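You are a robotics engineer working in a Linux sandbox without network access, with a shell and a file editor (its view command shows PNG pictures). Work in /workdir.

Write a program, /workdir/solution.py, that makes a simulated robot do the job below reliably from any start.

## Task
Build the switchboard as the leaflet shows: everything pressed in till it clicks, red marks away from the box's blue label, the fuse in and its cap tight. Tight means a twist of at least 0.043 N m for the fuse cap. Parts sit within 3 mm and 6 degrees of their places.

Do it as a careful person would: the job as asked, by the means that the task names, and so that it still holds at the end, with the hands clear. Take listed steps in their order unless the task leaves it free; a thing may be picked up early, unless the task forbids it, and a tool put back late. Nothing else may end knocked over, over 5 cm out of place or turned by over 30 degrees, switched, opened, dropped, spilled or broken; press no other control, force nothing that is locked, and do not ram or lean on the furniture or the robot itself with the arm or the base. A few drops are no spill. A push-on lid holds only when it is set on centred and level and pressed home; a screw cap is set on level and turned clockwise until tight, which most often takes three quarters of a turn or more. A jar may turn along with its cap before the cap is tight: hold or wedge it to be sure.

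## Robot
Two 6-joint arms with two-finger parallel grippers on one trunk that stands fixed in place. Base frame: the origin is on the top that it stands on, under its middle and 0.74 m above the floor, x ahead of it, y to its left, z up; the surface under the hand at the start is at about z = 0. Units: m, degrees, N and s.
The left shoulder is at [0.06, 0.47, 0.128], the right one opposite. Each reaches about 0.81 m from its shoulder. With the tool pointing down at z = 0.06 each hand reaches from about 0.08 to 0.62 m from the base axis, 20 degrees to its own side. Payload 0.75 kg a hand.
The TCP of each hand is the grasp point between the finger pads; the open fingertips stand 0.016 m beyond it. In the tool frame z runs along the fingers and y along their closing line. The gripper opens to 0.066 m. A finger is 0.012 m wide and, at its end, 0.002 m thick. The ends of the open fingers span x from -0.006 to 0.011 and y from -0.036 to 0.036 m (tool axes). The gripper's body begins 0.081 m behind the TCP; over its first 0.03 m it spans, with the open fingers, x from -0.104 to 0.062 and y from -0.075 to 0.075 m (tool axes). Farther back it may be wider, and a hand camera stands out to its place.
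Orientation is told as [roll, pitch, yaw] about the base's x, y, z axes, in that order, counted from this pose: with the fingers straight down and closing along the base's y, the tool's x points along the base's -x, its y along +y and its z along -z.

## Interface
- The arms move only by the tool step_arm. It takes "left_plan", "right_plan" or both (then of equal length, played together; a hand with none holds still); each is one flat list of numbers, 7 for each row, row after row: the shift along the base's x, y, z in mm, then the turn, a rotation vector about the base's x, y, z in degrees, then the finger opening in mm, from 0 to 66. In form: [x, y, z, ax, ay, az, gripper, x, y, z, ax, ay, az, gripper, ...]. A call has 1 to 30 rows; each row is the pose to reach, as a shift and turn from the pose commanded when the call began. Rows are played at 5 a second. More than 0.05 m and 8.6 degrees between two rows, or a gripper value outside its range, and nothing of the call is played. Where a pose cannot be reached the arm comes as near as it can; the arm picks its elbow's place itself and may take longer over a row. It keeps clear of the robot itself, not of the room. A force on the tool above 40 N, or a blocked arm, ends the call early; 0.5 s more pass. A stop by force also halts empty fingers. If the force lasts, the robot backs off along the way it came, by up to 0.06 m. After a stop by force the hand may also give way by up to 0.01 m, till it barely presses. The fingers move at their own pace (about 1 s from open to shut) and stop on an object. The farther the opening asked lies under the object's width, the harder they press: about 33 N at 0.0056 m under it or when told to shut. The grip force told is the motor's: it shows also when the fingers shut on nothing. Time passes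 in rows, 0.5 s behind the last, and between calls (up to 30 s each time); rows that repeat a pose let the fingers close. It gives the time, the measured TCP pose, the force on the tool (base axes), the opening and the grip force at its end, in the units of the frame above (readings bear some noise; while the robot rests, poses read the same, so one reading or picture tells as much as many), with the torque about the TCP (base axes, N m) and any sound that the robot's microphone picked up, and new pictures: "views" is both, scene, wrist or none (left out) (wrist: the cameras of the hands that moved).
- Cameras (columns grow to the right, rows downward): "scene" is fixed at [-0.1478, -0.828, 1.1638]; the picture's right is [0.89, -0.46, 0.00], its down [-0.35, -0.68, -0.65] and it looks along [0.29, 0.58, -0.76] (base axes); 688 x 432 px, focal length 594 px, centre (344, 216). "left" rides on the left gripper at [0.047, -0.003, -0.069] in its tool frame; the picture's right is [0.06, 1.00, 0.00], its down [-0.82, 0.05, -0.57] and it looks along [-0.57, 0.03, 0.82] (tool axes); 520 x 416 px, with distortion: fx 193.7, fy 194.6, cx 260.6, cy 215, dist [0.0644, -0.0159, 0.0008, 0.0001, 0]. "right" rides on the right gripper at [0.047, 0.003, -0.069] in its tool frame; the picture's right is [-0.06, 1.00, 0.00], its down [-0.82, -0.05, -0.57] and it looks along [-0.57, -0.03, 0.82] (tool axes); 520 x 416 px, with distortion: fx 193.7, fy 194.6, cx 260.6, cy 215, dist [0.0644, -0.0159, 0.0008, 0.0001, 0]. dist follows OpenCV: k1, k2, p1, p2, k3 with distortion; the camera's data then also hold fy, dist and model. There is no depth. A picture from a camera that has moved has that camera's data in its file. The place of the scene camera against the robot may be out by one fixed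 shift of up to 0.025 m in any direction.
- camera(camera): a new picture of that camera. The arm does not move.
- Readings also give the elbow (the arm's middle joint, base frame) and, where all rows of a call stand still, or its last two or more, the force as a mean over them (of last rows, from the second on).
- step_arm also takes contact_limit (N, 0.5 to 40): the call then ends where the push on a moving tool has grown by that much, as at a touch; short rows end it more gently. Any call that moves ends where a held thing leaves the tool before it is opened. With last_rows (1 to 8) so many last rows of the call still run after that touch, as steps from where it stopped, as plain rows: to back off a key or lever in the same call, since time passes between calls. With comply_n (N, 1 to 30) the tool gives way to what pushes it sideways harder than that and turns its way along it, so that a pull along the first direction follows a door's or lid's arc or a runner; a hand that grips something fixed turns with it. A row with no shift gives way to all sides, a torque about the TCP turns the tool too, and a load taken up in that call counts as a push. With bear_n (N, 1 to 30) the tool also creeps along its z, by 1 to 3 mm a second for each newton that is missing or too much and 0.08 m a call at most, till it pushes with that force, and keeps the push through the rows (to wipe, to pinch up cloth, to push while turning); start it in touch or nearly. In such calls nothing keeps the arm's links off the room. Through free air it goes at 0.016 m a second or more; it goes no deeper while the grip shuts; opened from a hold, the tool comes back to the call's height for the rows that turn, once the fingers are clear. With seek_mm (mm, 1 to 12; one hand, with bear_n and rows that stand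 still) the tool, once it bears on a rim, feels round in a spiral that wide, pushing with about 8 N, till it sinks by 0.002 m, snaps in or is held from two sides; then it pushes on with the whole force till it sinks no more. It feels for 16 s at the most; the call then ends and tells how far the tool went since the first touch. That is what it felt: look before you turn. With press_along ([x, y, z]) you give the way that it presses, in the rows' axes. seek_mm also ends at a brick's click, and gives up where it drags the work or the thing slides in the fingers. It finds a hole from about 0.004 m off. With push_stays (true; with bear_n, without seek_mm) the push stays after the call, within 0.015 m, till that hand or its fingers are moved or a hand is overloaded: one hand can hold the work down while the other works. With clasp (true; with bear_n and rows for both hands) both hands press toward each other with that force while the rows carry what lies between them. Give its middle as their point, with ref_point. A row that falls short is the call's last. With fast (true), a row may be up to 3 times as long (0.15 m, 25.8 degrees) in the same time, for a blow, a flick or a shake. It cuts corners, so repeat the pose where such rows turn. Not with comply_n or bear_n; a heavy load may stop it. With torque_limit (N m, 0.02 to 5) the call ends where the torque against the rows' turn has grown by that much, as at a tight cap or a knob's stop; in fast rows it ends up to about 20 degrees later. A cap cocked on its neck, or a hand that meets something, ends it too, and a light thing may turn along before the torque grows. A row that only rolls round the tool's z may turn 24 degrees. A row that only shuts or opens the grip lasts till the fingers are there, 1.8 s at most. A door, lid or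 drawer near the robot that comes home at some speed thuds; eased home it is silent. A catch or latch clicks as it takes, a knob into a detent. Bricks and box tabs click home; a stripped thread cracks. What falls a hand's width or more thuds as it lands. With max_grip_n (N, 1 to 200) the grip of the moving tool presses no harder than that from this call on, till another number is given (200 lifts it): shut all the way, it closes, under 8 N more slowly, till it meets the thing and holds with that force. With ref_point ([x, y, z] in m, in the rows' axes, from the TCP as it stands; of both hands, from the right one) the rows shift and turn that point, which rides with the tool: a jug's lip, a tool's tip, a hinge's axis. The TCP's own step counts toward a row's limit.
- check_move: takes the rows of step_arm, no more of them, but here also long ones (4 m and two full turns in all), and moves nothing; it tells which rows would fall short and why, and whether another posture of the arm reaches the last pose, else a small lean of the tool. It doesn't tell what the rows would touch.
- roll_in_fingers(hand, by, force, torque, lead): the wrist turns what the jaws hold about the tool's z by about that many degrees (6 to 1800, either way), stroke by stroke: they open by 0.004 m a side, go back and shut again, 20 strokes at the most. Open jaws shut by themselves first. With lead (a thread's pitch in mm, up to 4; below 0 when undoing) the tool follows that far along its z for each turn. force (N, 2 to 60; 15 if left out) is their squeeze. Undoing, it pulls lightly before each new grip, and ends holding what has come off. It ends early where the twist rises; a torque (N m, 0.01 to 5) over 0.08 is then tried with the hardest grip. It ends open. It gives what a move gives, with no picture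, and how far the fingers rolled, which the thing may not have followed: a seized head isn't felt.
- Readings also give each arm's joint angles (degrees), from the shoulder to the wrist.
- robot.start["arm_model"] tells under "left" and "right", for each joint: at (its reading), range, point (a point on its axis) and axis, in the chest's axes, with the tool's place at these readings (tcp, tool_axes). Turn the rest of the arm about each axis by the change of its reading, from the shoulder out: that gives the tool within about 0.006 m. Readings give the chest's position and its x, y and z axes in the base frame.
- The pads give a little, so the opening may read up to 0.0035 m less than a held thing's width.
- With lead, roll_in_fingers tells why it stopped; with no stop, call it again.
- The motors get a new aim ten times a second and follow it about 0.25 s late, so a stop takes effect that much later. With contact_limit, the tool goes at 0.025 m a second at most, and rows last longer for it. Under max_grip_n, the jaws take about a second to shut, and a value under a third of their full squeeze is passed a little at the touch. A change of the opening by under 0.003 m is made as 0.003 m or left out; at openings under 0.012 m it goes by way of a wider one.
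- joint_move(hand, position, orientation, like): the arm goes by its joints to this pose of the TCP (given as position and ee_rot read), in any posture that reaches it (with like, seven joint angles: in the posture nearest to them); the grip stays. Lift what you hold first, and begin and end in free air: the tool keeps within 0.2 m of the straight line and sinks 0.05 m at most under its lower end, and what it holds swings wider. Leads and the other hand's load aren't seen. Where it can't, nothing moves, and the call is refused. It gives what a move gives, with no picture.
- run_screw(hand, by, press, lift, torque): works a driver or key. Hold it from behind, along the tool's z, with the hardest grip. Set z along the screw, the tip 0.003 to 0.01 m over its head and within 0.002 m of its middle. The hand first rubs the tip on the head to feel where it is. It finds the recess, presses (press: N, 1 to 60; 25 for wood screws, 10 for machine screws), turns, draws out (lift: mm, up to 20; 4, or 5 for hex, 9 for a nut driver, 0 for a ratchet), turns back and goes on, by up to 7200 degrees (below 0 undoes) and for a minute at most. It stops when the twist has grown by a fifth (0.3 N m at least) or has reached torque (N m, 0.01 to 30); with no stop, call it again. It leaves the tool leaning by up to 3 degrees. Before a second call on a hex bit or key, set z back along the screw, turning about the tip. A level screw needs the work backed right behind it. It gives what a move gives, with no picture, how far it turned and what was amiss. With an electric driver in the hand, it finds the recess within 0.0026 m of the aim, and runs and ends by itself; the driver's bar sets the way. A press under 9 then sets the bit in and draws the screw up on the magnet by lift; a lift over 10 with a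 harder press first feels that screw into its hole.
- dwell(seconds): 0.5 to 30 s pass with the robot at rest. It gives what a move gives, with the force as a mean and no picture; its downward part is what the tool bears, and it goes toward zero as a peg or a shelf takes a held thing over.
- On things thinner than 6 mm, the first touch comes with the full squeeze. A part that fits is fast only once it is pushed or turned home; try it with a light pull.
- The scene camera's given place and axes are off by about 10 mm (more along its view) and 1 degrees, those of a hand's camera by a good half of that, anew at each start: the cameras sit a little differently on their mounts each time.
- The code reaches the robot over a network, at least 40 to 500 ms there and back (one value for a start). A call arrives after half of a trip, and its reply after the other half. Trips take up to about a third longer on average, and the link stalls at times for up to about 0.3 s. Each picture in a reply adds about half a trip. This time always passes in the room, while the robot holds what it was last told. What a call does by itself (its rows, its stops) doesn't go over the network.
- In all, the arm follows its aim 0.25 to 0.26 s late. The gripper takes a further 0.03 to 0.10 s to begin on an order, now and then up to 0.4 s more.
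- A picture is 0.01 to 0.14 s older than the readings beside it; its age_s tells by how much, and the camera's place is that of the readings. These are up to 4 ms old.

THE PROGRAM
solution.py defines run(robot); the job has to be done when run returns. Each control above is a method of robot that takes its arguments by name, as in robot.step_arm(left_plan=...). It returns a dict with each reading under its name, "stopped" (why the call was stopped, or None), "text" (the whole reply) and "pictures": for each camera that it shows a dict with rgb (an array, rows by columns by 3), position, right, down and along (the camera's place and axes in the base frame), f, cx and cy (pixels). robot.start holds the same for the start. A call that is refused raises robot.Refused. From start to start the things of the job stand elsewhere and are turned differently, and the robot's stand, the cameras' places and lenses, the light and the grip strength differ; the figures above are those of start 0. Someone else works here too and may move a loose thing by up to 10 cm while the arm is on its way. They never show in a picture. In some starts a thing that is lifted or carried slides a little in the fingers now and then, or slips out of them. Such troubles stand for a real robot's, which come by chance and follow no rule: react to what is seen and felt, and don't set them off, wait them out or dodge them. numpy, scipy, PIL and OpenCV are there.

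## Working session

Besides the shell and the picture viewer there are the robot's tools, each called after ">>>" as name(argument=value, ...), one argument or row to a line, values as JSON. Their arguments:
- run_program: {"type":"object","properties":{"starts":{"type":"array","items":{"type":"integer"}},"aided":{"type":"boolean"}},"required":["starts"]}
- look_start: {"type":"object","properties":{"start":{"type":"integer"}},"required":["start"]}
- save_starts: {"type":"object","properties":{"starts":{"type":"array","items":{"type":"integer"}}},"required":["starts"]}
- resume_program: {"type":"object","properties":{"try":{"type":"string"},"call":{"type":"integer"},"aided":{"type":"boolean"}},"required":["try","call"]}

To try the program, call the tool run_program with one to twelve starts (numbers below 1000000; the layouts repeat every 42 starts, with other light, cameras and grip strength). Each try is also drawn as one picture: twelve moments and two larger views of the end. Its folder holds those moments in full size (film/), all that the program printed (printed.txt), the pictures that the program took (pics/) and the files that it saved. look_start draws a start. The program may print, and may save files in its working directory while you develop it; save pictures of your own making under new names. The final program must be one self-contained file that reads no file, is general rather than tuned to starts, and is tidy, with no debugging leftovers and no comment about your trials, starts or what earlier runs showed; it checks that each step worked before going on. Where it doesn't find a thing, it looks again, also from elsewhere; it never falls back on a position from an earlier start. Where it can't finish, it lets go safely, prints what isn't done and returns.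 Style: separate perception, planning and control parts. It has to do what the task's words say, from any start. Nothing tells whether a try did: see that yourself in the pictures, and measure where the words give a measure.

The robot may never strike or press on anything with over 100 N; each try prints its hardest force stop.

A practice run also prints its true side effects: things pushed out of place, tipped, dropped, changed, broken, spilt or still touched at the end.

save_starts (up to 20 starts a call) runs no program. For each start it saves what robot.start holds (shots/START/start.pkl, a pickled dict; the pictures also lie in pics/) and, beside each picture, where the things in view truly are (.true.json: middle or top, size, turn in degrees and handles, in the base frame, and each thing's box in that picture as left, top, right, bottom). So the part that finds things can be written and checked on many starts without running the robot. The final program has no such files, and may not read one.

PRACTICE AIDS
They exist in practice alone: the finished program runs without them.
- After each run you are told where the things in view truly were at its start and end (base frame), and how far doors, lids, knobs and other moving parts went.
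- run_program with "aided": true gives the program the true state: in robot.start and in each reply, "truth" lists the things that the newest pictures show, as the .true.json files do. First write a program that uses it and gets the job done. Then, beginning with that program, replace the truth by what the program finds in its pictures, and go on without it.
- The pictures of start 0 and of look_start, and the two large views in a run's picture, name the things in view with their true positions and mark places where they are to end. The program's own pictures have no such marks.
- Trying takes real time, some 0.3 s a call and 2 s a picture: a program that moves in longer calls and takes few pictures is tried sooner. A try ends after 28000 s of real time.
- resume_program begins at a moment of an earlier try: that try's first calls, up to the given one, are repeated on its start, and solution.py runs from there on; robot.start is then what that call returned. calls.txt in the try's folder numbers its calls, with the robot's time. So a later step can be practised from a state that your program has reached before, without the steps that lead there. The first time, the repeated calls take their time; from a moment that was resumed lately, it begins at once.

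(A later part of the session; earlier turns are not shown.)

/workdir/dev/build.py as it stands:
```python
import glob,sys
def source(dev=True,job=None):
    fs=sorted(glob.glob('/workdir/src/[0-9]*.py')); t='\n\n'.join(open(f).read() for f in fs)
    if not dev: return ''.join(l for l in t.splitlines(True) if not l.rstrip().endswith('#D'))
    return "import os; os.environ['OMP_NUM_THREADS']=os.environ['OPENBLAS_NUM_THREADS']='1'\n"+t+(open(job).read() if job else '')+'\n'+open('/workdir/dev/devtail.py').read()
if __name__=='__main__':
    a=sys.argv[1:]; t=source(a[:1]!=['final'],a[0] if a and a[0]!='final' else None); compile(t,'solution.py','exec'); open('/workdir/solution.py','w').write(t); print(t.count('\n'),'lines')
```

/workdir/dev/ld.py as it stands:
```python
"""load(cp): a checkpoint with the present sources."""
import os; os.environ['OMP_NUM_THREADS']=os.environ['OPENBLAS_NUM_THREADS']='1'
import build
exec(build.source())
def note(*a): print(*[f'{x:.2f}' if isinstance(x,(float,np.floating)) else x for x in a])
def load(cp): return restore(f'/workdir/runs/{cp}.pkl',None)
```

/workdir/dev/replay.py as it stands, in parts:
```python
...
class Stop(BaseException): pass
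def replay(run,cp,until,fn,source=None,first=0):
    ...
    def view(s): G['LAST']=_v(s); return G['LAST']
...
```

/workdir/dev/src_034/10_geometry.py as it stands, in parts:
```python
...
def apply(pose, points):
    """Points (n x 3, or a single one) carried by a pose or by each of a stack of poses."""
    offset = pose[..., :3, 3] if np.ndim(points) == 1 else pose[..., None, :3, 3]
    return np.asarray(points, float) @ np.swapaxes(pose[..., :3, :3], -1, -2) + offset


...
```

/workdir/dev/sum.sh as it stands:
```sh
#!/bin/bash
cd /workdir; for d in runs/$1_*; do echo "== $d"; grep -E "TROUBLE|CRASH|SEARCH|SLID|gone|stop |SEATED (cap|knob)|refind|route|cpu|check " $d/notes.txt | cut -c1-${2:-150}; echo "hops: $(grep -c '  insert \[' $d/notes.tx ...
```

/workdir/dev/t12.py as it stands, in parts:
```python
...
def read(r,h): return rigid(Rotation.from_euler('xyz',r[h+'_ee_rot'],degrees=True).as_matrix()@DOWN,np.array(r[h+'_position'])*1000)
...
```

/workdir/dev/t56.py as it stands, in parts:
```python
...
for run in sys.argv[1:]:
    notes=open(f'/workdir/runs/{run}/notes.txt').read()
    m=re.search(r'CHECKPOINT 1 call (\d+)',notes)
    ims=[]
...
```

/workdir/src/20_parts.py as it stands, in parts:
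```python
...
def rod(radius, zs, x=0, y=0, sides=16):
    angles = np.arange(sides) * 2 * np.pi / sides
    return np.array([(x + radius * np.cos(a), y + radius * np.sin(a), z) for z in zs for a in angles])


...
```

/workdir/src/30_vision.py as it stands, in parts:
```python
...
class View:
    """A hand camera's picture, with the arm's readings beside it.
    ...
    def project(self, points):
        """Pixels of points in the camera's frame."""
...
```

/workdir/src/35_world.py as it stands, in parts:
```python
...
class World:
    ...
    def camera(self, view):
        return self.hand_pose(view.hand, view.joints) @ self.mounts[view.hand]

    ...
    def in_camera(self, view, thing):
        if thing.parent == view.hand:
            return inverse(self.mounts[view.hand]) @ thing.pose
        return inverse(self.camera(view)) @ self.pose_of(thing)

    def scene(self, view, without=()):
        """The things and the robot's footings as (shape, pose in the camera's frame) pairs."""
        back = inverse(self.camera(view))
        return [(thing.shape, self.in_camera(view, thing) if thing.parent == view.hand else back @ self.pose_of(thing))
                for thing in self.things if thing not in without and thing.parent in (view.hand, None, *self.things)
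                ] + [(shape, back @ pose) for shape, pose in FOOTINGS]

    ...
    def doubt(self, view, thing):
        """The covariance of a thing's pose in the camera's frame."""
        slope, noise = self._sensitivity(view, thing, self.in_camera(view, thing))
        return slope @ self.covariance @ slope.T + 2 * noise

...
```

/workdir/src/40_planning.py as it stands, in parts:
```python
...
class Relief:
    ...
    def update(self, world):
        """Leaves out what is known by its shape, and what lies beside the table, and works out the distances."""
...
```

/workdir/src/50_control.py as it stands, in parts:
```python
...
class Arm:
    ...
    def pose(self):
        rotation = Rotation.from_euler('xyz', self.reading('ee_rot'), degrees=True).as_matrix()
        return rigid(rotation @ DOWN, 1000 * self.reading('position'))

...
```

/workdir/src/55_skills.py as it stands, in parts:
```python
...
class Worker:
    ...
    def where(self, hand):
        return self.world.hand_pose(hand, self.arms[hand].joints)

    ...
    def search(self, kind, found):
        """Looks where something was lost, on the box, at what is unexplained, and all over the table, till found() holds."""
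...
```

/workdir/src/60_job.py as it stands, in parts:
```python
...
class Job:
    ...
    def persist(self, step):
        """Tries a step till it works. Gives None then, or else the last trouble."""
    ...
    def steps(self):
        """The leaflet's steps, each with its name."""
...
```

```bash
cd /workdir; dev/sum.sh 041 170 | grep -v "route\|check " | head -120
```

```text
== runs/041_start241
[755 p160] TROUBLE the knob is not clearly seen
[785 p166]   SEATED knob knob True [ 0.13 -0.08 -1.25  0.12  0.29 -0.25]
[1005 p191]   SEATED cap 728 [-0.12 -0.08 -1.14  0.05 -0.07  0.  ]
[1008 p191] cpu 85.75
hops: 15 fails: 9
== runs/041_start242
[887 p180]   SEATED knob knob True [-0.23 -0.03 -1.06  0.25 -0.56  0.21]
[1085 p201]   SEATED cap 728 [ 0.03 -0.04 -0.14 -0.2   0.17 -0.  ]
[1088 p201] cpu 100.85
hops: 14 fails: 14
== runs/041_start244
[249 p63]   gone switch [179.68  79.06  -0.02]
[249 p63] TROUBLE the switch is not where or what it seemed
[250 p63]   SEARCH switch [179.68  79.06  -0.  ] [[143.0, -137.0, 19.0], [514.0, -37.0, 22.0], [561.0, -155.0, 22.0], [378.0, 471.0, 11.0], [207.0, -80.0, 12.0], [347.0, 
[397 p91]   gone fuse cap [213.29 -10.61   0.  ]
[586 p129]    SLID switch False 0.83 0.95 [-0.04 -0.    0.15  0.05 -0.12  0.08]
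[850 p181]   SEATED knob knob True [-0.15 -0.14 -1.    0.26 -0.31  0.18]
[859 p184]    SLID fuse False 0.69 0.91 [ 0.05 -0.64  0.16 -6.38 -1.04  0.01]
[1067 p205]   SEATED cap 728 [-0.1  -0.09 -0.96  0.06 -0.03 -0.  ]
[1070 p205] cpu 104.50
hops: 14 fails: 14
== runs/041_start245
[546 p124] stop left left hand out of reach, approached as far as the arm can: row 2 (row 2: the arm would meet the robot's body; short by 0.006 m and 0.0 degrees)
[546 p124] TROUBLE the hand could not get down to the bell push
[802 p174]   SEATED knob knob True [-0.09  0.14 -0.78 -0.04 -0.15 -0.07]
[1007 p196]   SEATED cap 728 [-0.04  0.16 -0.48 -0.06 -0.1  -0.  ]
[1010 p196] cpu 93.90
hops: 14 fails: 7
== runs/041_start246
[85 p32]   gone frame [503.85 208.21  -0.04]
[715 p161]   gone frame [120.2  -80.8   -0.24]
[715 p161] TROUBLE the frame is not where or what it seemed
[716 p161]   SEARCH frame [120.2 -80.8  -0. ] [[555.0, -196.0, 22.0], [313.0, 182.0, 22.0], [123.0, -131.0, 22.0], [317.0, -663.0, 22.0], [283.0, -459.0, 19.0], [-48.0, -
[826 p187]    SLID frame False 0.70 1.00 [ -3.48  -1.45 -13.59  -0.09  16.15  -2.06]
[894 p198]   SEATED knob knob True [ 0.15  0.09 -0.82  0.07  0.24  0.33]
[1185 p235]   SEATED cap 728 [ 0.06 -0.11 -0.35 -0.03  0.15 -0.  ]
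[1187 p235] cpu 122.18
hops: 14 fails: 42
== runs/041_start247
[231 p65]    SLID switch False 0.05 0.89 [ 0.26  0.03 -3.37  0.04 -0.45  0.19]
[433 p101] stop left stopped in row 10 (left hand): the held thing left the tool; the commanded pose is now the measured one
[433 p101] TROUBLE the pilot light slipped out of the fingers
[434 p101]   SEARCH pilot light [155.52 191.07   0.  ] [[505.0, 180.0, 15.0], [261.0, -106.0, 22.0], [107.0, 78.0, 19.0], [495.0, -4.0, 22.0], [491.0, -107.0, 22.0], [154
[607 p140]    SLID bell push False 0.26 0.84 [-0.28 -0.   -4.1   0.13  1.15 -0.09]
[702 p157]    SLID frame False 0.43 1.00 [-0.77 -0.14 -2.74  0.68  4.67 -0.33]
[784 p173]    SLID knob False 0.86 0.97 [ 1.05 -1.05 -0.54 -3.42 -4.85  0.62]
[804 p176]   SEATED knob knob True [ 0.04  0.03 -0.01 -0.07 -0.09 -0.39]
[1012 p199]   SEATED cap 728 [ 0.07 -0.08 -0.51 -0.15  0.06 -0.  ]
[1014 p199] cpu 96.34
hops: 14 fails: 3
== runs/041_start249
[428 p105]    SLID pilot light False 0.91 1.00 [-3.16 -0.02  0.92 -0.11  6.23  0.02]
[623 p146] TROUBLE what was taken for the bell push has another face
[812 p182]   SEATED knob knob True [ 0.07 -0.08 -0.97  0.03  0.1  -0.12]
[823 p186]    SLID fuse False 0.45 0.74 [-1.86  0.69 -0.68  2.31  9.54  0.08]
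[826 p187]    SLID fuse False 0.27 0.76 [ 1.65 -0.68  0.63 -1.1  -4.53  0.07]
[828 p188]    SLID fuse False 0.67 0.84 [-0.83  0.24  2.21 -2.32 -6.12  0.  ]
[830 p189]    SLID fuse False 0.51 0.85 [ 2.21 -0.74  0.12 -1.52 -4.38  0.  ]
[831 p189] stop right right hand out of reach, approached as far as the arm can: row 1 (row 1: the arm is stretched; short by 0.008 m and 2.0 degrees)
[832 p190]    SLID fuse False 0.77 0.95 [ 0.39  0.18 -1.46  0.44 -0.11 -0.  ]
[836 p191] stop right right hand out of reach, approached as far as the arm can: row 1 (row 1: joint 2 at its end (1 is at the shoulder); short by 0.018 m and 4.0 degrees
[838 p191] stop right right hand out of reach, approached as far as the arm can: row 2 (row 2: joint 2 at its end (1 is at the shoulder); short by 0.01 m and 2.0 degrees)
[839 p191] stop right right hand out of reach, approached as far as the arm can: row 2 (row 2: joint 2 at its end (1 is at the shoulder); short by 0.017 m and 3.0 degrees
[883 p203] stop right right hand out of reach, approached as far as the arm can: row 1 (row 1: the arm is stretched; short by 0.006 m and 1.0 degrees) | stops so far: 1, 
[892 p207]    SLID fuse False 0.13 0.76 [ 1.49 -0.51  0.24 -1.15  1.7   0.01]
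[892 p207]   refind 0.92 [22.85 33.69 -0.03 -0.08 -0.01 -3.36]
[892 p207] TROUBLE the box had moved
[897 p207] stop right stops so far: 2, the hardest at 47 N | stopped in row 4 (right hand): the force on the tool passed its limit at 45 N (the readings are from after th
[899 p207] TROUBLE no way was found to move the fuse
[899 p207]   SEARCH fuse [113.77 -84.39  -0.  ] [[239.0, 66.0, 12.0], [393.0, -18.0, 12.0], [117.0, -100.0, 12.0], [-32.0, 69.0, 22.0], [408.0, -277.0, 11.0], [460.0, -28
[1181 p242]   SEATED cap 712 [ 0.06  0.13 -0.21 -0.13  0.19 -0.  ]
[1184 p242] cpu 109.14
hops: 20 fails: 25
== runs/041_start251
[292 p81]    SLID socket False 0.03 0.86 [ 0.52 -0.17 -6.12 -0.21 -1.23 -0.34]
[364 p93] stop left heard: thud | stopped in row 6 (left hand): the held thing left the tool; the commanded pose is now the measured one
[364 p93] TROUBLE the fuse holder slipped out of the fingers
[364 p93]   SEARCH fuse holder [170.39 116.05   0.  ] [[520.0, 271.0, 17.0], [511.0, 68.0, 22.0], [454.0, 469.0, 12.0], [514.0, 5.0, 22.0], [150.0, 155.0, 12.0], [253.0, 
[819 p182]   SEATED knob knob True [ 0.02 -0.01 -0.79 -0.04  0.07  0.13]
[1010 p202]   SEATED cap 728 [-0.05  0.12 -0.8  -0.02 -0.08 -0.  ]
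[1012 p202] cpu 101.78
hops: 14 fails: 6
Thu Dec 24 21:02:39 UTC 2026
```

```bash
cd /workdir && awk '/CHECKPOINT 2 /{f=1} f{print} /SEATED fuse \[/{exit}' runs/041_start249/notes.txt | grep -v "route\|mark " | cut -c1-220 | head -90; grep -B12 -A12 "another face" runs/041_start249/notes.txt | grep -v "route\|mark " | cut -c1-200
```

```text
[812 p182] CHECKPOINT 2 call 812
[812 p182]   plan fuse 6.59 [('r', 0, 6, 0.0), ('r', 1, 7, 0.6)] 2 2
[815 p183]   take fuse 16 True [ 0.16  0.03  0.05 -0.04  0.62  0.01]
[817 p184]   take fuse 0 True [ 0.1   0.04  0.08 -0.09  0.65  0.04]
[819 p184]   grip [0.74 0.27 0.14] opening 4.80 6
[821 p185]   held [ 0.67 -0.03  0.02  0.01 -0.52  0.  ]
[821 p185]   plan fuse 0.52 [('r', 1, 7, 0.5)] 1 1
[823 p186]    SLID fuse False 0.45 0.74 [-1.86  0.69 -0.68  2.31  9.54  0.08]
[823 p186]   plan fuse 2.09 [('r', 1, 3, 2.1)] 1 1
[826 p187]    SLID fuse False 0.27 0.76 [ 1.65 -0.68  0.63 -1.1  -4.53  0.07]
[828 p188]    SLID fuse False 0.67 0.84 [-0.83  0.24  2.21 -2.32 -6.12  0.  ]
[828 p188]   align [-3.17  3.52  7.57 -2.63 -6.67 -0.  ] [-0.72  0.2   1.19 -2.28 -6.13  0.01] True
[830 p189]    SLID fuse False 0.51 0.85 [ 2.21 -0.74  0.12 -1.52 -4.38  0.  ]
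[830 p189]   align [-20.15  16.78  -8.39  -1.64  -4.3    0.08] [ 2.28 -0.82  0.9  -1.79 -4.52 -0.01] True
[831 p189] stop right right hand out of reach, approached as far as the arm can: row 1 (row 1: the arm is stretched; short by 0.008 m and 2.0 degrees)
[832 p190]    SLID fuse False 0.77 0.95 [ 0.39  0.18 -1.46  0.44 -0.11 -0.  ]
[832 p190]   align [-22.28  18.34 -10.5   -1.04  -3.29  -0.02] [ 0.44 -0.03 -1.94  0.32  0.14  0.01] True
[834 p191]    measure fuse False score 0.18 len 45 in 0.50 shown 0.64 d [ 0.1  -0.04 -0.18  0.08  0.43  0.  ]
[834 p191]   align [-36.7   22.72 -16.37  -0.19   0.3   -0.22] [ 0.05  0.21  0.07 -0.01 -0.02  0.01] False
[836 p191] stop right right hand out of reach, approached as far as the arm can: row 1 (row 1: joint 2 at its end (1 is at the shoulder); short by 0.018 m and 4.0 degrees)
[838 p191] stop right right hand out of reach, approached as far as the arm can: row 2 (row 2: joint 2 at its end (1 is at the shoulder); short by 0.01 m and 2.0 degrees)
[839 p191] stop right right hand out of reach, approached as far as the arm can: row 2 (row 2: joint 2 at its end (1 is at the shoulder); short by 0.017 m and 3.0 degrees) | stops so far: 1, the hardest at 47 N | stopped
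[839 p191]   insert [0. 0. 0.] [-43.49  46.22 -15.74   4.3    5.75   0.63]
[839 p191]   inserted [-43.49  46.22 -15.74   4.3    5.75   0.63]
[842 p192]    measure fuse False score 0.31 len 21 in 0.58 shown 0.54 d [-0.07  0.02  0.13 -0.1  -0.39  0.  ]
[842 p192]   align [-35.34  18.68 -27.39   1.24   1.12   0.03] [-0.3  -7.79  0.48 -0.04 -0.11 -0.15] False
[844 p193]    measure fuse False score 0.36 len 45 in 0.52 shown 0.64 d [-0.11  0.15 -0.12  0.32  0.68 -0.  ]
[844 p193]   align [-32.88  24.8  -18.43   0.73   1.02  -0.03] [-0.39  0.17 -0.54  0.01  0.1   0.03] False
[846 p194]    measure fuse False score 0.26 len 45 in 0.51 shown 0.63 d [ 0.14  0.02 -0.05  0.06 -0.05  0.01]
[846 p194]   align [-31.72  25.01  -8.28   0.49   0.45  -0.09] [ 0.2  -0.14 -0.23 -0.03  0.    0.02] False
[848 p195]    measure fuse False score 0.31 len 21 in 0.55 shown 0.58 d [ 0.05 -0.01 -0.01  0.09  0.27 -0.01]
[848 p195]   align [-33.72  26.16 -23.01   1.42   1.71   0.14] [-0.02  0.03  0.01 -0.01  0.02 -0.01] False
[853 p195]   insert [0.   2.16 0.  ] [-31.25  25.65  -8.7    1.22   1.64  -0.21]
[853 p195]   inserted [-31.25  25.65  -8.7    1.22   1.64  -0.21]
[856 p196]    measure fuse False score 0.31 len 45 in 0.46 shown 0.63 d [ 0.11 -0.04  0.03  0.09  0.21 -0.01]
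[856 p196]   align [-34.74  27.61 -11.23   1.05   1.27  -0.06] [-0.49  0.55 -0.17  0.01  0.   -0.07] False
[858 p197]    measure fuse False score 0.30 len 21 in 0.51 shown 0.60 d [ 0.16 -0.03  0.18  0.26  0.87 -0.01]
[858 p197]   align [-37.18  28.25 -20.87   1.65   2.38  -0.04] [ 0.23 -0.22  4.28 -0.17 -0.27 -0.05] False
[860 p198]   align [-40.3   30.65 -32.57   2.5    3.49   0.07] [-0.27  0.04 -0.27  0.03 -0.06  0.07] True
[862 p199]    measure fuse False score 0.09 len 34 in 0.50 shown 0.64 d [-0.04  0.06 -0.    0.04  0.15  0.  ]
[862 p199]   align [-38.82  30.13 -18.97   2.02   2.65  -0.04] [ 0.16 -0.16 -0.08 -0.02 -0.01  0.01] False
[867 p199]   insert [-0.   -2.16 -0.  ] [-31.96  23.29  -9.43   1.07   1.41   0.35]
[867 p199]   inserted [-31.96  23.29  -9.43   1.07   1.41   0.35]
[870 p200]    measure fuse False score 0.14 len 22 in 0.61 shown 0.54 d [ 0.04 -0.01 -0.03  0.05  0.16 -0.01]
[870 p200]   align [-38.4   31.22 -26.95   1.52   2.05  -0.37] [-3.54  2.99  0.88 -0.09 -0.07 -0.82] False
[872 p201]    measure fuse False score 0.26 len 42 in 0.50 shown 0.64 d [-0.05 -0.03  0.1  -0.02 -0.41  0.02]
[872 p201]   align [-37.28  28.9  -14.14   1.01   1.12   0.2 ] [ 0.35 -0.05 -0.36  0.1   0.06  0.08] False
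[874 p202]    measure fuse False score 0.35 len 46 in 0.45 shown 0.63 d [ 0.13 -0.1   0.12  0.35  0.03 -0.01]
[874 p202]   align [-38.05  31.06 -14.56   1.29   1.56  -0.04] [ 0.08 -0.08  0.   -0.01 -0.01  0.01] False
[876 p203]   align [-39.76  31.59 -30.38   2.22   2.59   0.15] [-0.02  0.26  0.84  0.25  0.04  0.01] True
[881 p203]   insert [2.88 0.   0.  ] [-35.89  25.87  -9.53   1.2    1.47   0.36]
[881 p203]   inserted [-35.89  25.87  -9.53   1.2    1.47   0.36]
[883 p203] stop right right hand out of reach, approached as far as the arm can: row 1 (row 1: the arm is stretched; short by 0.006 m and 1.0 degrees) | stops so far: 1, the hardest at 47 N
[884 p204]    measure fuse False score 0.42 len 28 in 0.52 shown 0.60 d [ 0.06  0.04 -0.07  0.59 -0.02  0.01]
[884 p204]   align [-46.37  35.02 -14.5    2.89   3.59   0.4 ] [ 0.42  0.26  0.05 -0.   -0.    0.11] False
[886 p205]    measure fuse False score 0.35 len 47 in 0.54 shown 0.63 d [ 0.01 -0.04 -0.15  0.16  0.65  0.  ]
[886 p205]   align [-35.75  27.54 -15.73   0.34   0.63   0.21] [-0.04  0.1   1.81 -0.02 -0.08 -0.02] False
[888 p206]    measure fuse False score 0.00 len 0 in 0.51 shown 0.36 d [0. 0. 0. 0. 0. 0.]
[888 p206]    measure box False score 0.03 len 1809 in 0.34 shown 0.15 d [-0.7   0.01 -0.17  0.06  0.14  0.03]
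[888 p206]    measure socket False score 0.00 len 368 in 0.88 shown 0.87 d [-0.09  0.03 -0.15 -0.01 -0.06  0.01]
[888 p206]    measure frame False score 0.01 len 724 in 0.33 shown 0.66 d [-0.09  0.02  0.1   0.03  0.08  0.02]
[888 p206]    measure switch False score 0.05 len 120 in 0.93 shown 0.96 d [ 0.02 -0.1  -0.13  0.08  0.02 -0.05]
[888 p206]    measure socket False score 0.08 len 336 in 0.84 shown 1.00 d [ 0.11 -0.11 -0.12  0.06  0.1  -0.11]
[888 p206]    measure switch False score 0.00 len 219 in 0.76 shown 0.84 d [-0.   -0.01 -0.    0.01 -0.   -0.  ]
[888 p206]    measure pilot light False score 0.00 len 78 in 0.25 shown 0.57 d [ 0.01  0.   -0.01 -0.    0.01 -0.  ]
[888 p206]    measure frame False score 0.43 len 261 in 0.59 shown 0.27 d [-0.05 -1.16 -0.15  0.09 -0.02  0.23]
[892 p207]    SLID fuse False 0.13 0.76 [ 1.49 -0.51  0.24 -1.15  1.7   0.01]
[892 p207]    measure box False score 0.02 len 731 in 0.04 shown 0.15 d [-0.25  0.2  -0.32  0.02  0.   -0.04]
[892 p207]   refind 0.92 [22.85 33.69 -0.03 -0.08 -0.01 -3.36]
[892 p207] TROUBLE the box had moved
[897 p207] stop right stops so far: 2, the hardest at 47 N | stopped in row 4 (right hand): the force on the tool passed its limit at 45 N (the readings are from after the stop); the commanded pose is now the measured on
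[899 p207] TROUBLE no way was found to move the fuse
[899 p207]   SEARCH fuse [113.77 -84.39  -0.  ] [[239.0, 66.0, 12.0], [393.0, -18.0, 12.0], [117.0, -100.0, 12.0], [-32.0, 69.0, 22.0], [408.0, -277.0, 11.0], [460.0, -28.0, 22.0], [263.0, 187.0, 17.0], [353.0, 132.0, 17
[900 p207]    check [120.07 -76.44 146.8 ] left hand would fall short: row 13, 14, 15, 16 (row 13: the arm would meet the other arm; short by 0.026 m and 3.0 degrees; no clear posture reaches t
[905 p208]   adopt? fuse True [116. -81.   3.] score 0.95 in 0.92 around 1.00 shown 1.00 0
[906 p208]   plan fuse 28.32 [('r', 0, 45, 6.3), ('r', 1, 44, 12.0)] 22 2
[913 p209]   take fuse 16 True [-0.    3.56  0.09  2.33  0.14 -0.  ]
[915 p210]   take fuse 0 True [-0.    3.57  0.04  2.49  0.28  0.  ]
[917 p210]   grip [ 1.19 -0.19 -0.44] opening 4.80 6
[919 p211]   held [ 1.6  -0.02 -0.3   0.06 -0.    0.06]
[919 p211]   plan fuse 11.99 [('r', 1, 45, 12.0)] 1 1
[923 p212]    measure fuse False score 0.33 len 34 in 0.91 shown 0.65 d [ 0.02 -0.04 -0.14  0.21 -0.33 -0.01]
[925 p213]   align [-0.43  0.97  1.56  0.11 -1.02 -0.1 ] [-0.01 -0.26 -0.02 -0.03 -0.96  0.05] True
[937 p213]   insert [0. 0. 0.] [-0.11 -0.63  1.2   0.21  0.04 -0.2 ]
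[937 p213]   inserted [-0.11 -0.63  1.2   0.21  0.04 -0.2 ]
[940 p214]   SEATED fuse [ 0.01  0.13  0.28 -0.18 -0.    0.  ]
[600 p139]   insert [0. 0. 0.] [ 0.24 -0.47 -0.49 -0.29  0.04 -0.05]
[601 p140]   inserted [-0.3  -0.43 -0.69 -0.3   0.08 -0.05]
[601 p140]   let go at 8.31
[604 p141]   rest [-0.1  -0.1   7.94  0.08 -0.15  0.17]
[604 p141]   face bell push [[-150.0, -150.0], [0.0, 0.0], [-150.0, -150.0], [-150.0, -150.0]] 1
[605 p141]   plan bell push 6.00 [('l', 0, 0, 0.0), ('l', 2, 0, 0.0)] 2 2
[607 p142]   take bell push 16 True [ 0.01 -0.   -0.01  0.11 -0.15  0.01]
[609 p143]   take bell push 0 True [ 0.    0.03 -0.08  0.11 -0.16  0.02]
[611 p143]   grip [-0.27 -0.02  0.06] opening 43.70 45.00
[613 p144]   held [-0.73 -0.17 -0.3  -0.38  0.25 -0.01]
[614 p144]   plan bell push 0.00 [('l', 2, 0, 0.0)] 1 1
[621 p145]   set down [-0.85 -0.05  2.26  0.04  0.12  0.11]
[623 p146] TROUBLE what was taken for the bell push has another face
[625 p146]   plan bell push 6.36 [('l', 0, 0, 0.0), ('l', 1, 0, 0.4)] 2 2
[628 p147]   take bell push 16 True [-0.03 -0.02 -0.    0.03  0.02 -0.06]
[630 p148]   take bell push 0 True [ 0.01  0.06 -0.03  0.15  0.34 -0.05]
[632 p148]   grip [ 0.34  0.9  -0.45] opening 43.70 45.00
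[634 p149]   held [-0.15 -0.14 -0.57 -0.32  0.95 -0.25]
[634 p149]   plan bell push 0.56 [('l', 1, 0, 0.6)] 1 1
[640 p151]   align [ 0.93 -0.15  1.06  0.07  0.19 -0.18] [-0.18  0.13  0.14 -0.01  0.11  0.04] True
[651 p151]   insert [0. 0. 0.] [ 0.13  0.44  2.61  0.46 -0.   -0.01]
[652 p151]    bear 14 [-2.1  3.7 12.5] [-0.17  0.22  0.28]
[653 p151]   inserted [ 0.25  0.11  0.28 -0.14  0.   -0.02]
[653 p151]   let go at 5.28
[656 p152]   rest [-0.09  0.19  5.01  0.05 -0.25  0.01]
```

```bash
cd /workdir && python dev/t56.py 041_start249 041_start244 041_start246 2>&1 | tail
```

```text
(no output)
```

View /workdir/m1.png

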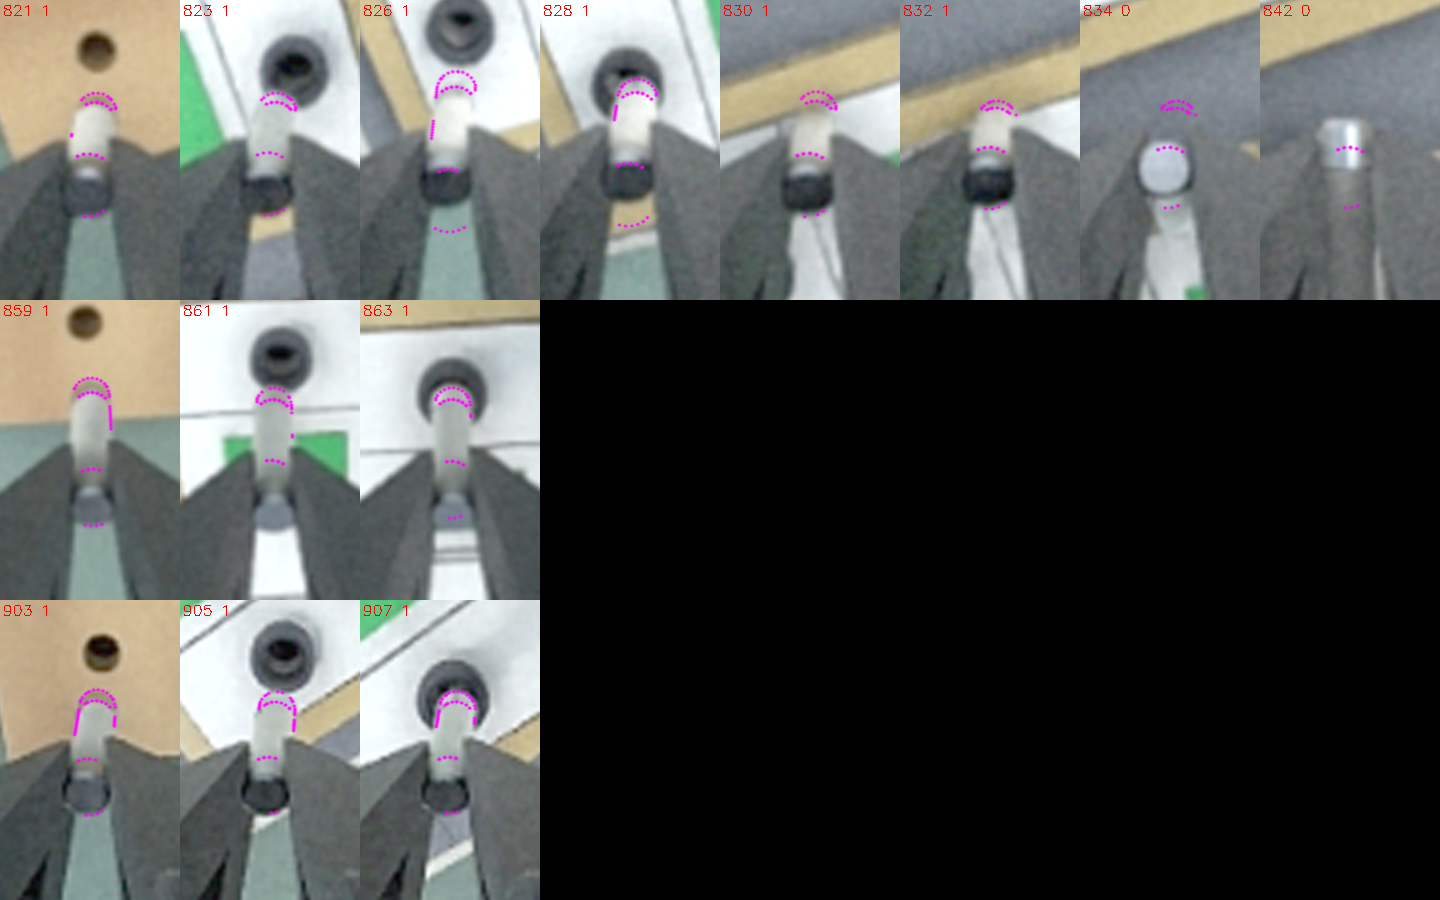

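```bash
cd /workdir && cat > dev/lg.py <<'E'
import pickle,sys,numpy as np
np.set_printoptions(precision=1,suppress=True,linewidth=220)
L=pickle.load(open(f'/workdir/runs/{sys.argv[1]}/log.pkl','rb'))
for i in range(int(sys.argv[2]),int(sys.argv[3])):
    n,kw,r=L[i]
    if n!='step_arm': print(i,n,r['text'][:100]); continue
    h='left' if 'left_plan' in kw else 'right'
    p=np.reshape(kw[h+'_plan'],(-1,7))
    print(i,h[0],len(p),p[-1],np.array(r[h+'_position'])*1000,r[h+'_wrist_force'],np.delete(np.array(r[h+'_joint angles']),2), (r['stopped'] or '')[:30])
E
python dev/lg.py 041_start249 822 850; python dev/lg.py 041_start249 880 900; sed -n '/^def solve_joints/,/^def grav/p' src/10_geometry.py; grep -n "JOINT_RANGE =\|HAND_LENGTH" src/10_geometry.py; python - <<'E'
import pickle
L=pickle.load(open('/workdir/runs/041_start249/log.pkl','rb'))
for i in (831,836,839): print(L[i][2]['text'][:420],'\n')
E
```

```text
822 r 26 [  8.5 333.9  38.4   1.8   0.9 -88.3   0. ] [342.6  28.2 112.1] [0.4, -0.5, 0.4] [ 59.2  43.8  44.9   3.5  84.9 150.8] 
823 r 1 [0. 0. 0. 0. 0. 0. 0.] [342.7  28.3 112.3] [1.8, 1.5, -0.6] [ 59.2  43.8  44.9   3.5  84.8 150.8] 
824 r 23 [ -9.   -9.6  29.1  -4.8 -17.1 144.6   0. ] [337.5  18.9 148.8] [-3.1, -6.2, -1.3] [60.  45.6 34.3  1.3 97.   6.7] 
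825 r 11 [  9.7  14.8 -25.2  -0.8  -3.2  34.2   0. ] [345.4  33.3 116.9] [-1.4, -1.9, -0.7] [ 60.2  51.4  29.5   0.8  96.1 -28. ] 
826 r 1 [0. 0. 0. 0. 0. 0. 0.] [345.4  33.3 117. ] [-0.8, -1.6, -1.1] [ 60.2  51.4  29.5   0.8  96.1 -28. ] 
827 r 5 [ -2.   -1.7 -18.3  -5.    0.4  -0.1   0. ] [342.6  32.4 105.8] [0.7, -0.5, 1.1] [ 61.1  60.2  14.3  -1.3 106.3 -27.6] 
828 r 1 [0. 0. 0. 0. 0. 0. 0.] [342.5  32.2 104.6] [-0.9, 0.6, 0.3] [ 61.1  60.2  14.5  -1.3 106.2 -27.6] 
829 r 5 [ -9.7 -15.5 -11.4  -6.6   1.2  -0.1   0. ] [333.1  15.6  87.5] [-0.4, 0.0, 1.1] [ 61.9  61.8  15.1  -3.6 111.1 -27.7] 
830 r 1 [0. 0. 0. 0. 0. 0. 0.] [333.1  15.7  87.7] [-0.5, -0.8, -0.9] [ 61.9  61.8  15.1  -3.6 111.1 -27.7] 
831 r 6 [ -7.1 -13.6  -8.5  -5.4   1.3  -0.1   0. ] [332.1  13.5  87.5] [0.9, -0.4, 3.5] [ 61.9  62.2  14.6  -3.9 112.1 -27.7] 
832 r 1 [0. 0. 0. 0. 0. 0. 0.] [332.1  13.5  87.4] [0.2, 0.6, 6.6] [ 61.9  62.2  14.6  -3.9 112.1 -27.7] 
833 r 6 [-4.8 -9.1 -1.  -3.4  0.5 -0.   0. ] [330.7   1.   81.2] [4.3, 6.2, 7.3] [ 62.   59.7  21.1  -5.5 111.3 -27.6] 
834 r 1 [0. 0. 0. 0. 0. 0. 0.] [330.6   0.9  81.2] [3.8, 4.5, 6.9] [ 62.   59.7  21.2  -5.4 111.3 -27.6] 
835 r 8 [-12.8 -14.6 -42.3  -8.6   4.9   0.3   0. ] [322.9 -15.5  62.5] [1.6, -2.3, 20.0] [ 61.7  65.3  14.9  -5.4 119.7 -27.8] 
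836 r 9 [-0.2  5.4  2.5  1.5 -0.8  0.5  0. ] [322.9 -15.6  62.3] [5.1, 5.8, 30.1] [ 61.8  66.   13.6  -5.7 120.4 -28. ] 
837 r 9 [ 4.4 19.7 24.1  7.3 -3.5  0.9  0. ] [313.3   3.7  64.2] [1.6, 6.2, 15.0] [ 63.5  60.9  22.5  -4.6 111.7 -27.6] 
838 r 9 [  2.7 -22.3 -31.3  -7.8   3.5  -1.3   0. ] [311.2  -5.4  56.7] [1.1, 2.4, 35.4] [ 63.3  64.6  17.3  -5.2 117.2 -28. ] 
839 r 4 [ 19.5  15.5 -15.2   5.3  -2.8  -1.    0. ] [311.   -5.8  56.8] [2.2, 5.0, 6.5] [ 63.4  64.3  18.   -5.2 117.  -27.5] stopped in row 2 (right hand):
840 r 7 [ -5.2 -10.1  39.4  -0.    0.    0.    0. ] [306.1 -15.4 101.5] [-2.8, -3.9, -0.4] [ 63.4  58.9  20.   -5.4 120.2 -28.2] 
841 r 9 [ 21.4  20.2 -13.8   6.4  -3.2  -0.9   0. ] [327.5   2.7  69.6] [0.9, 2.8, -1.6] [ 62.2  64.6  13.8  -5.  115.3 -28.1] 
842 r 1 [0. 0. 0. 0. 0. 0. 0.] [327.6   2.9  70.1] [0.2, 2.1, -1.8] [ 62.2  64.4  14.1  -5.  115.1 -28.1] 
843 r 7 [-6.4  1.8  6.5  0.1 -0.2  0.1  0. ] [320.9   4.4  79.6] [1.3, 4.4, -1.2] [ 62.9  61.8  17.4  -5.1 114.1 -27.2] 
844 r 1 [0. 0. 0. 0. 0. 0. 0.] [320.9   4.2  79. ] [2.9, 4.7, -0.3] [ 62.9  61.8  17.6  -5.1 114.  -27.2] 
845 r 7 [-1.1 -2.2 -6.1 -1.2  0.6  0.   0. ] [320.4   4.9  89.5] [0.2, 0.1, 1.2] [ 62.9  63.5  12.   -5.1 117.3 -27.4] 
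846 r 1 [0. 0. 0. 0. 0. 0. 0.] [320.3   4.9  89.2] [0.1, -0.3, 1.0] [ 62.9  63.5  12.   -5.1 117.3 -27.4] 
847 r 7 [ 0.4  0.6 -0.3  0.2 -0.1  0.   0. ] [320.    3.6  74.3] [1.4, 0.7, -1.8] [ 62.9  64.5  13.3  -5.1 116.6 -27.5] 
848 r 1 [0. 0. 0. 0. 0. 0. 0.] [320.    3.6  74.3] [0.7, 1.6, -0.9] [ 62.9  64.4  13.4  -5.1 116.6 -27.5] 
849 r 8 [-0.9  0.7  0.   0.1 -0.  -0.   0. ] [320.4   4.5  81.2] [-0.2, 0.9, 0.2] [ 62.9  63.9  12.9  -5.1 116.6 -27.5] 
880 r 8 [ 0.4  1.1  1.8  0.5 -0.2  0.   0. ] [321.8   4.2  79.7] [-0.2, 0.6, 1.2] [ 62.9  64.5  12.1  -5.5 116.9 -28.5] 
881 r 4 [  2.    3.5 -26.1  -0.8   0.4  -0.    0. ] [322.8   5.6  64. ] [-0.9, -2.0, 16.5] [ 62.9  63.5  17.1  -5.5 113.2 -28.5] 
882 r 6 [ -7.5 -13.6  37.4  -0.9   0.5   0.3   0. ] [316.8  -5.6  90.6] [-1.7, -1.9, 0.2] [ 62.9  61.2  16.9  -5.6 117.7 -28.9] 
883 r 8 [ 3.8 11.2 -8.7  2.  -1.1 -0.4  0. ] [317.   -5.1  82.9] [-1.4, -2.5, 0.4] [ 62.9  62.6  15.7  -5.6 118.2 -28.9] 
884 r 1 [0. 0. 0. 0. 0. 0. 0.] [317.   -5.   82.9] [-1.8, -3.3, -0.2] [ 62.9  62.7  15.6  -5.6 118.2 -28.9] 
885 r 8 [ 5.3 12.6  4.5  4.1 -2.2 -0.4  0. ] [321.1   4.6  80.2] [-0.6, -2.8, -0.6] [ 63.1  59.6  21.6  -5.5 111.5 -27.9] 
886 r 1 [0. 0. 0. 0. 0. 0. 0.] [321.    4.7  82.1] [-0.6, -3.2, -1.1] [ 63.1  59.6  21.3  -5.5 111.8 -27.9] 
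887 r 8 [ -8.3 -15.6 -40.6  -8.3   4.4  -0.2   0. ] [314.8  -8.1  61.2] [1.7, 2.9, 15.8] [ 63.   65.3  15.1  -5.7 118.9 -28.4] 
888 r 1 [0. 0. 0. 0. 0. 0. 0.] [314.8  -8.   61.2] [1.9, 4.1, 16.9] [ 63.   65.1  15.7  -5.7 118.5 -28.4] 
889 r 7 [-10.9 -21.7  19.4  -4.8   2.4  -0.    0. ] [301.7 -31.3  66.5] [-2.7, -5.6, -0.1] [ 63.1  61.1  24.4  -5.7 121.2 -28.6] 
890 r 30 [-29.4   6.5 138.1 -14.9 -19.9 110.5   0. ] [273.6 -22.3 198.2] [0.5, 3.9, 1.0] [  80.4   15.2   87.5  -47.5   67.2 -105.3] 
891 r 2 [0. 0. 0. 0. 0. 0. 0.] [273.5 -22.4 197.8] [0.5, 3.6, -0.2] [  80.4   15.1   87.6  -47.6   67.1 -105.3] 
892 r 1 [0. 0. 0. 0. 0. 0. 0.] [273.5 -22.5 197.8] [0.4, 3.2, 0.9] [  80.4   15.1   87.6  -47.6   67.1 -105.3] 
893 check_move every row is in reach
894 r 30 [-162.3 -107.5  -62.2   42.7   29.5 -130.5    0. ] [ 110.2 -133.9  144.5] [-0.4, 0.8, 0.7] [ 79.2   2.  104.    4.   79.5  14.6] 
895 r 8 [  5.6  42.3 -95.8   0.9  -0.    0.2   0. ] [117.2 -92.5  44.8] [0.4, -0.4, 0.5] [ 79.3  16.8 104.3   4.5  64.4  13.6] 
896 r 5 [ -0.9   2.2 -27.7   0.4  -0.4   0.1   0. ] [115.9 -89.5  22.1] [-0.3, -2.2, 1.0] [ 79.6  18.8 106.2   4.5  59.3  13.2] 
897 r 4 [ -1.1  -0.3 -24.6  -0.4  -0.3   0.2   0. ] [116.4 -88.2  16.2] [-0.1, -0.9, 6.3] [ 79.6  19.5 106.4   4.5  58.1  13.6] stopped in row 4 (right hand):
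898 r 2 [ 0.  0.  0.  0.  0.  0. 34.] [109.6 -85.4  16.9] [-1.5, 2.6, 1.6] [ 80.4  19.5 106.3   5.1  57.9  13.4] 
899 r 10 [-7.4  1.5 80.9  0.4  0.5  0.7 34. ] [109.  -87.4  93.7] [-0.1, 2.5, -0.7] [ 80.4  12.5 100.1   4.6  71.6  14.6] 
def solve_joints(hand, pose):
    """Joint angles, elbow up, for tool poses. Beyond its reach the arm is left straight."""
    sign, upper = -SIDE[hand], norm(UPPER_ARM)
    wrist = pose[..., :3, 3] - pose[..., :3, 2] * HAND_LENGTH - SHOULDER[hand]
    azimuth, crank = heading(wrist), np.arctan2(UPPER_ARM[0], UPPER_ARM[2])
    bend = np.arccos(np.clip((norm(wrist) ** 2 - upper ** 2 - FOREARM ** 2) / (2 * upper * FOREARM), -1, 1))
    lean = (np.arctan2(norm(wrist[..., :2]), wrist[..., 2])
            - np.arctan2(FOREARM * np.sin(bend), upper + FOREARM * np.cos(bend)))
    rest = turn(-(lean + bend)[..., None] * Y) @ turn(-azimuth[..., None] * Z) @ pose[..., :3, :3]
    return np.stack([sign * azimuth, lean - crank, bend + crank,
                     sign * np.arctan2(rest[..., 1, 2], rest[..., 0, 2]),
                     np.arccos(np.clip(rest[..., 2, 2], -1, 1)),
                     sign * np.arctan2(rest[..., 2, 1], -rest[..., 2, 0])], -1)


def gravity_load(hand, joints):
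91:UPPER_ARM, FOREARM, HAND_LENGTH = np.array([59.45, 0, 300]), 300.0, 199.8
92:JOINT_RANGE = np.array([[-175, 175], [-104, 70], [2, 178], [-175, 175], [-105, 126], [-175, 175]]) * DEG
115:    return rigid(rotation, wrist + rotation[..., 2] * HAND_LENGTH), elbow, wrist
121:    wrist = pose[..., :3, 3] - pose[..., :3, 2] * HAND_LENGTH - SHOULDER[hand]
time_s: 1567.8
left_position: [0.2877, 0.4737, 0.2901]
left_ee_rot: [0.8, 0.5, -0.5]
left_wrist_force: [-0.1, 0.7, -0.9]
left_torque: [-0.03, -0.02, -0.02]
left_opening: 0.0659
left_gripper_force: 0.2
left_joint angles: [-0.2, -23.3, 0.0, 101.2, -0.8, 102.6, -0.9]
left_elbow: [-0.0041, 0.4699, 0.427]
right_position: [0.3321, 0.0135, 0.0875]
right_ee_rot: [0.7, 9.5, 88.4]
right_wrist_force: [0.9, -0.4, 3.5]
right_torq 

time_s: 1575.8
left_position: [0.2877, 0.4737, 0.2901]
left_ee_rot: [0.8, 0.5, -0.5]
left_wrist_force: [0.2, 0.2, 0.6]
left_torque: [0.0, 0.0, -0.01]
left_opening: 0.0659
left_gripper_force: 0.1
left_joint angles: [-0.2, -23.3, 0.0, 101.2, -0.8, 102.6, -0.9]
left_elbow: [-0.0041, 0.4699, 0.427]
right_position: [0.3229, -0.0156, 0.0623]
right_ee_rot: [4.5, 20.3, 88.6]
right_wrist_force: [5.1, 5.8, 30.1]
right_torque:  

time_s: 1580.6
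left_position: [0.2877, 0.4737, 0.2901]
left_ee_rot: [0.8, 0.5, -0.5]
left_wrist_force: [-0.3, -1.0, 0.0]
left_torque: [0.01, 0.0, -0.02]
left_opening: 0.0659
left_gripper_force: 0.0
left_joint angles: [-0.2, -23.3, 0.0, 101.2, -0.8, 102.6, -0.9]
left_elbow: [-0.0041, 0.4699, 0.427]
right_position: [0.311, -0.0058, 0.0568]
right_ee_rot: [4.3, 19.4, 90.0]
right_wrist_force: [2.2, 5.0, 6.5]
right_torque: 
```

```bash
cd /workdir && cat > dev/t60.py <<'E'
from replay import *
import numpy as np,traceback
np.set_printoptions(precision=1,suppress=True,linewidth=200)
def fn(job,G):
    _p=G['Arm'].play
    def play(s,poses,**k):
        if G['DEV'].n>=886: print(G['DEV'].n+1,[f.name for f in traceback.extract_stack()[-5:-1]],'cmd',s.command[:3,3],'at',s.pose[:3,3],'true',job.worker.where(s.hand)[:3,3],'to',poses[-1][:3,3],s.moves,s.band/G['DEG'])
        return _p(s,poses,**k)
    G['Arm'].play=play
    if '_state' in G: G['_state']['done'].update(range(99))
    job.worker.troubles=G['Trouble'],
    job.persist(list(job.steps())[13][1])
replay('041_start249','2',901,fn)
E
python dev/t60.py; python - <<'E'
import pickle
L=pickle.load(open('/workdir/runs/041_start249/log.pkl','rb'))
for i in (831,836,839,883): t=L[i][2]['text']; print(t[t.find('chest axes'):][80:520],'\n')
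E
```

```text
887 ['align', 'glide', 'follow', 'follow'] cmd [331.29  24.45 142.2 ] at [321.    4.7  82.1] true [320.34   5.58  81.36] to [322.98   8.83 101.65] 1 [0.14 0.43 0.38 0.13 0.18 0.17]
888 ['look_at_box', 'look', 'view', 'view'] cmd [321.06   4.51  95.41] at [314.8  -8.1  61.2] true [314.03  -7.28  60.31] to [321.06   4.51  95.41] 2 [0.14 0.54 0.38 0.13 0.18 0.17]
889 ['rise', 'glide', 'follow', 'follow'] cmd [321.06   4.51  95.41] at [314.8  -8.   61.2] true [314.04  -7.17  60.31] to [310.13 -17.24 114.83] 2 [0.14 0.54 0.38 0.13 0.18 0.17]
890 ['look_at', 'travel', 'follow', 'follow'] cmd [308.48 -20.18 106.81] at [301.7 -31.3  66.5] true [300.89 -30.52  65.5 ] to [279.09 -13.69 244.9 ] 3 [0.14 0.68 0.27 0.13 0.18 0.17]
892 ['look_at', 'look', 'view', 'view'] cmd [279.09 -13.69 244.9 ] at [273.5 -22.4 197.8] true [272.51 -19.52 198.84] to [279.09 -13.69 244.9 ] 4 [0.14 0.68 0.27 0.13 0.18 0.17]
894 ['lay_down', 'travel', 'follow', 'follow'] cmd [279.09 -13.69 244.9 ] at [273.5 -22.5 197.8] true [272.53 -19.62 198.85] to [122.39 -78.87  86.91] 4 [0.14 0.68 0.27 0.13 0.18 0.17]
896 ['lay_down', 'glide', 'follow', 'follow'] cmd [123.5  -80.54  82.6 ] at [117.2 -92.5  44.8] true [115.29 -90.72  44.69] to [122.64 -78.36  54.87] 5 [0.11 0.58 0.27 0.13 0.18 0.17]
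897 ['bring', 'lay_down', 'lower', 'press'] cmd [123.57 -79.99  51.11] at [115.9 -89.5  22.1] true [113.88 -87.69  22.  ] to [122.45 -80.27  26.56] 6 [0.14 0.68 0.27 0.13 0.18 0.17]
898 ['bring', 'lay_down', 'release', 'set_jaws'] cmd [117.04 -84.26  23.58] at [116.4 -88.2  16.2] true [114.35 -86.39  16.11] to [117.04 -84.26  23.58] 0 [0.14 0.68 0.27 0.13 0.18 0.17]
899 ['rise', 'glide', 'follow', 'follow'] cmd [117.04 -84.26  23.58] at [109.6 -85.4  16.9] true [107.54 -83.58  16.84] to [109.6  -82.74 104.44] 0 [0.14 0.68 0.27 0.13 0.18 0.17]
902 ['change_to', 'travel', 'follow', 'follow'] cmd [109.34 -84.7  101.29] at [109.  -87.4  93.7] true [107.25 -85.61  93.71] to [ 291.27 -470.32  293.49] 1 [0.14 0.7  0.3  0.13 0.18 0.17]
 

 

far: 1, the hardest at 47 N
stopped in row 2 (right hand): the force on the tool passed its limit at 47 N (the readings are from after the stop); the commanded pose is now the measured one 

 the hardest at 47 N 
```

```bash
cd /workdir && cat > dev/t61.py <<'E'
# gather every in-hand look at the fuse (or another kind) for offline work
from replay import *
import numpy as np,glob,re,copy
out=[]
for run in sys.argv[1:]:
    notes=open(f'/workdir/runs/{run}/notes.txt').read()
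    m=re.search(r'CHECKPOINT 1 call (\d+)',notes)
    if not m: continue
    def fn(job,G):
        _m=G['World'].track
        def meas(s,view,thing,*a,**k):
            if thing.kind=='fuse' and thing.parent in G['HANDS']:
                names={id(v):k for k,v in G['SHAPES'].items()}
                out.append(dict(run=run,n=G['DEV'].n,view={k:(v.astype(np.float16) if k=='image' else v) for k,v in vars(view).items()},guess=s.in_camera(view,thing),pose=thing.pose,
                    others=[(names[id(sh)],p) for sh,p in s.scene(view,[thing]) if id(sh) in names],up=s.camera(view)[2,:3],known=s.doubt(view,thing),mount=s.mounts[view.hand]))
            return _m(s,view,thing,*a,**k)
        G['World'].track=meas
        if '_state' in G: G['_state']['done'].update(range(99))
        job.worker.troubles=G['Trouble'],
        job.persist(list(job.steps())[13][1])
    n=len(out)
    try: replay(run,'2',int(m.group(1)),fn)
    except Exception as e: print(run,repr(e))
    out[n:]=out[n:][:7]
pickle.dump(out,open('/tmp/fuses.pkl','wb')); print(len(out))
E
python dev/t61.py $(cd runs; ls -d 039_* 040_* 041_*) 2>&1 | tail -3
cat > dev/t62.py <<'E'
from ld import *
import pickle
S=pickle.load(open('/tmp/fuses.pkl','rb')); ims=[]; first={}
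for d in S:
    v=View.__new__(View); vars(v).update(d['view']); v.image=v.image.astype(np.float32)
    first.setdefault(d['run'],d['guess'])
    g=first[d['run']]
    c=v.project(apply(g,np.array([0,0,18.])))
    im=cv2.resize(cv2.getRectSubPix((255*np.clip(v.image[:,:,::-1]/220,0,1)**.6).astype(np.uint8),(31,67),(float(c[0]),float(c[1]))),None,fx=3,fy=3,interpolation=cv2.INTER_CUBIC)
    for z in (0,32):
        for p in v.project(apply(g,rod(3,[z]))): cv2.circle(im,tuple(int(x) for x in ((p-c+(15.5,33.5))*3-.5)*8),5,(255,0,255),-1,cv2.LINE_AA,3)
    cv2.putText(im,f"{d['run'][-3:]} {d['n']}",(1,10),0,.4,(0,0,255)); ims.append(im)
ims+=[0*ims[0]]*(-len(ims)%18)
cv2.imwrite('m1.png',np.vstack([np.hstack(ims[i:i+18]) for i in range(0,len(ims),18)]))
E
python dev/t62.py
```

```text
101
```

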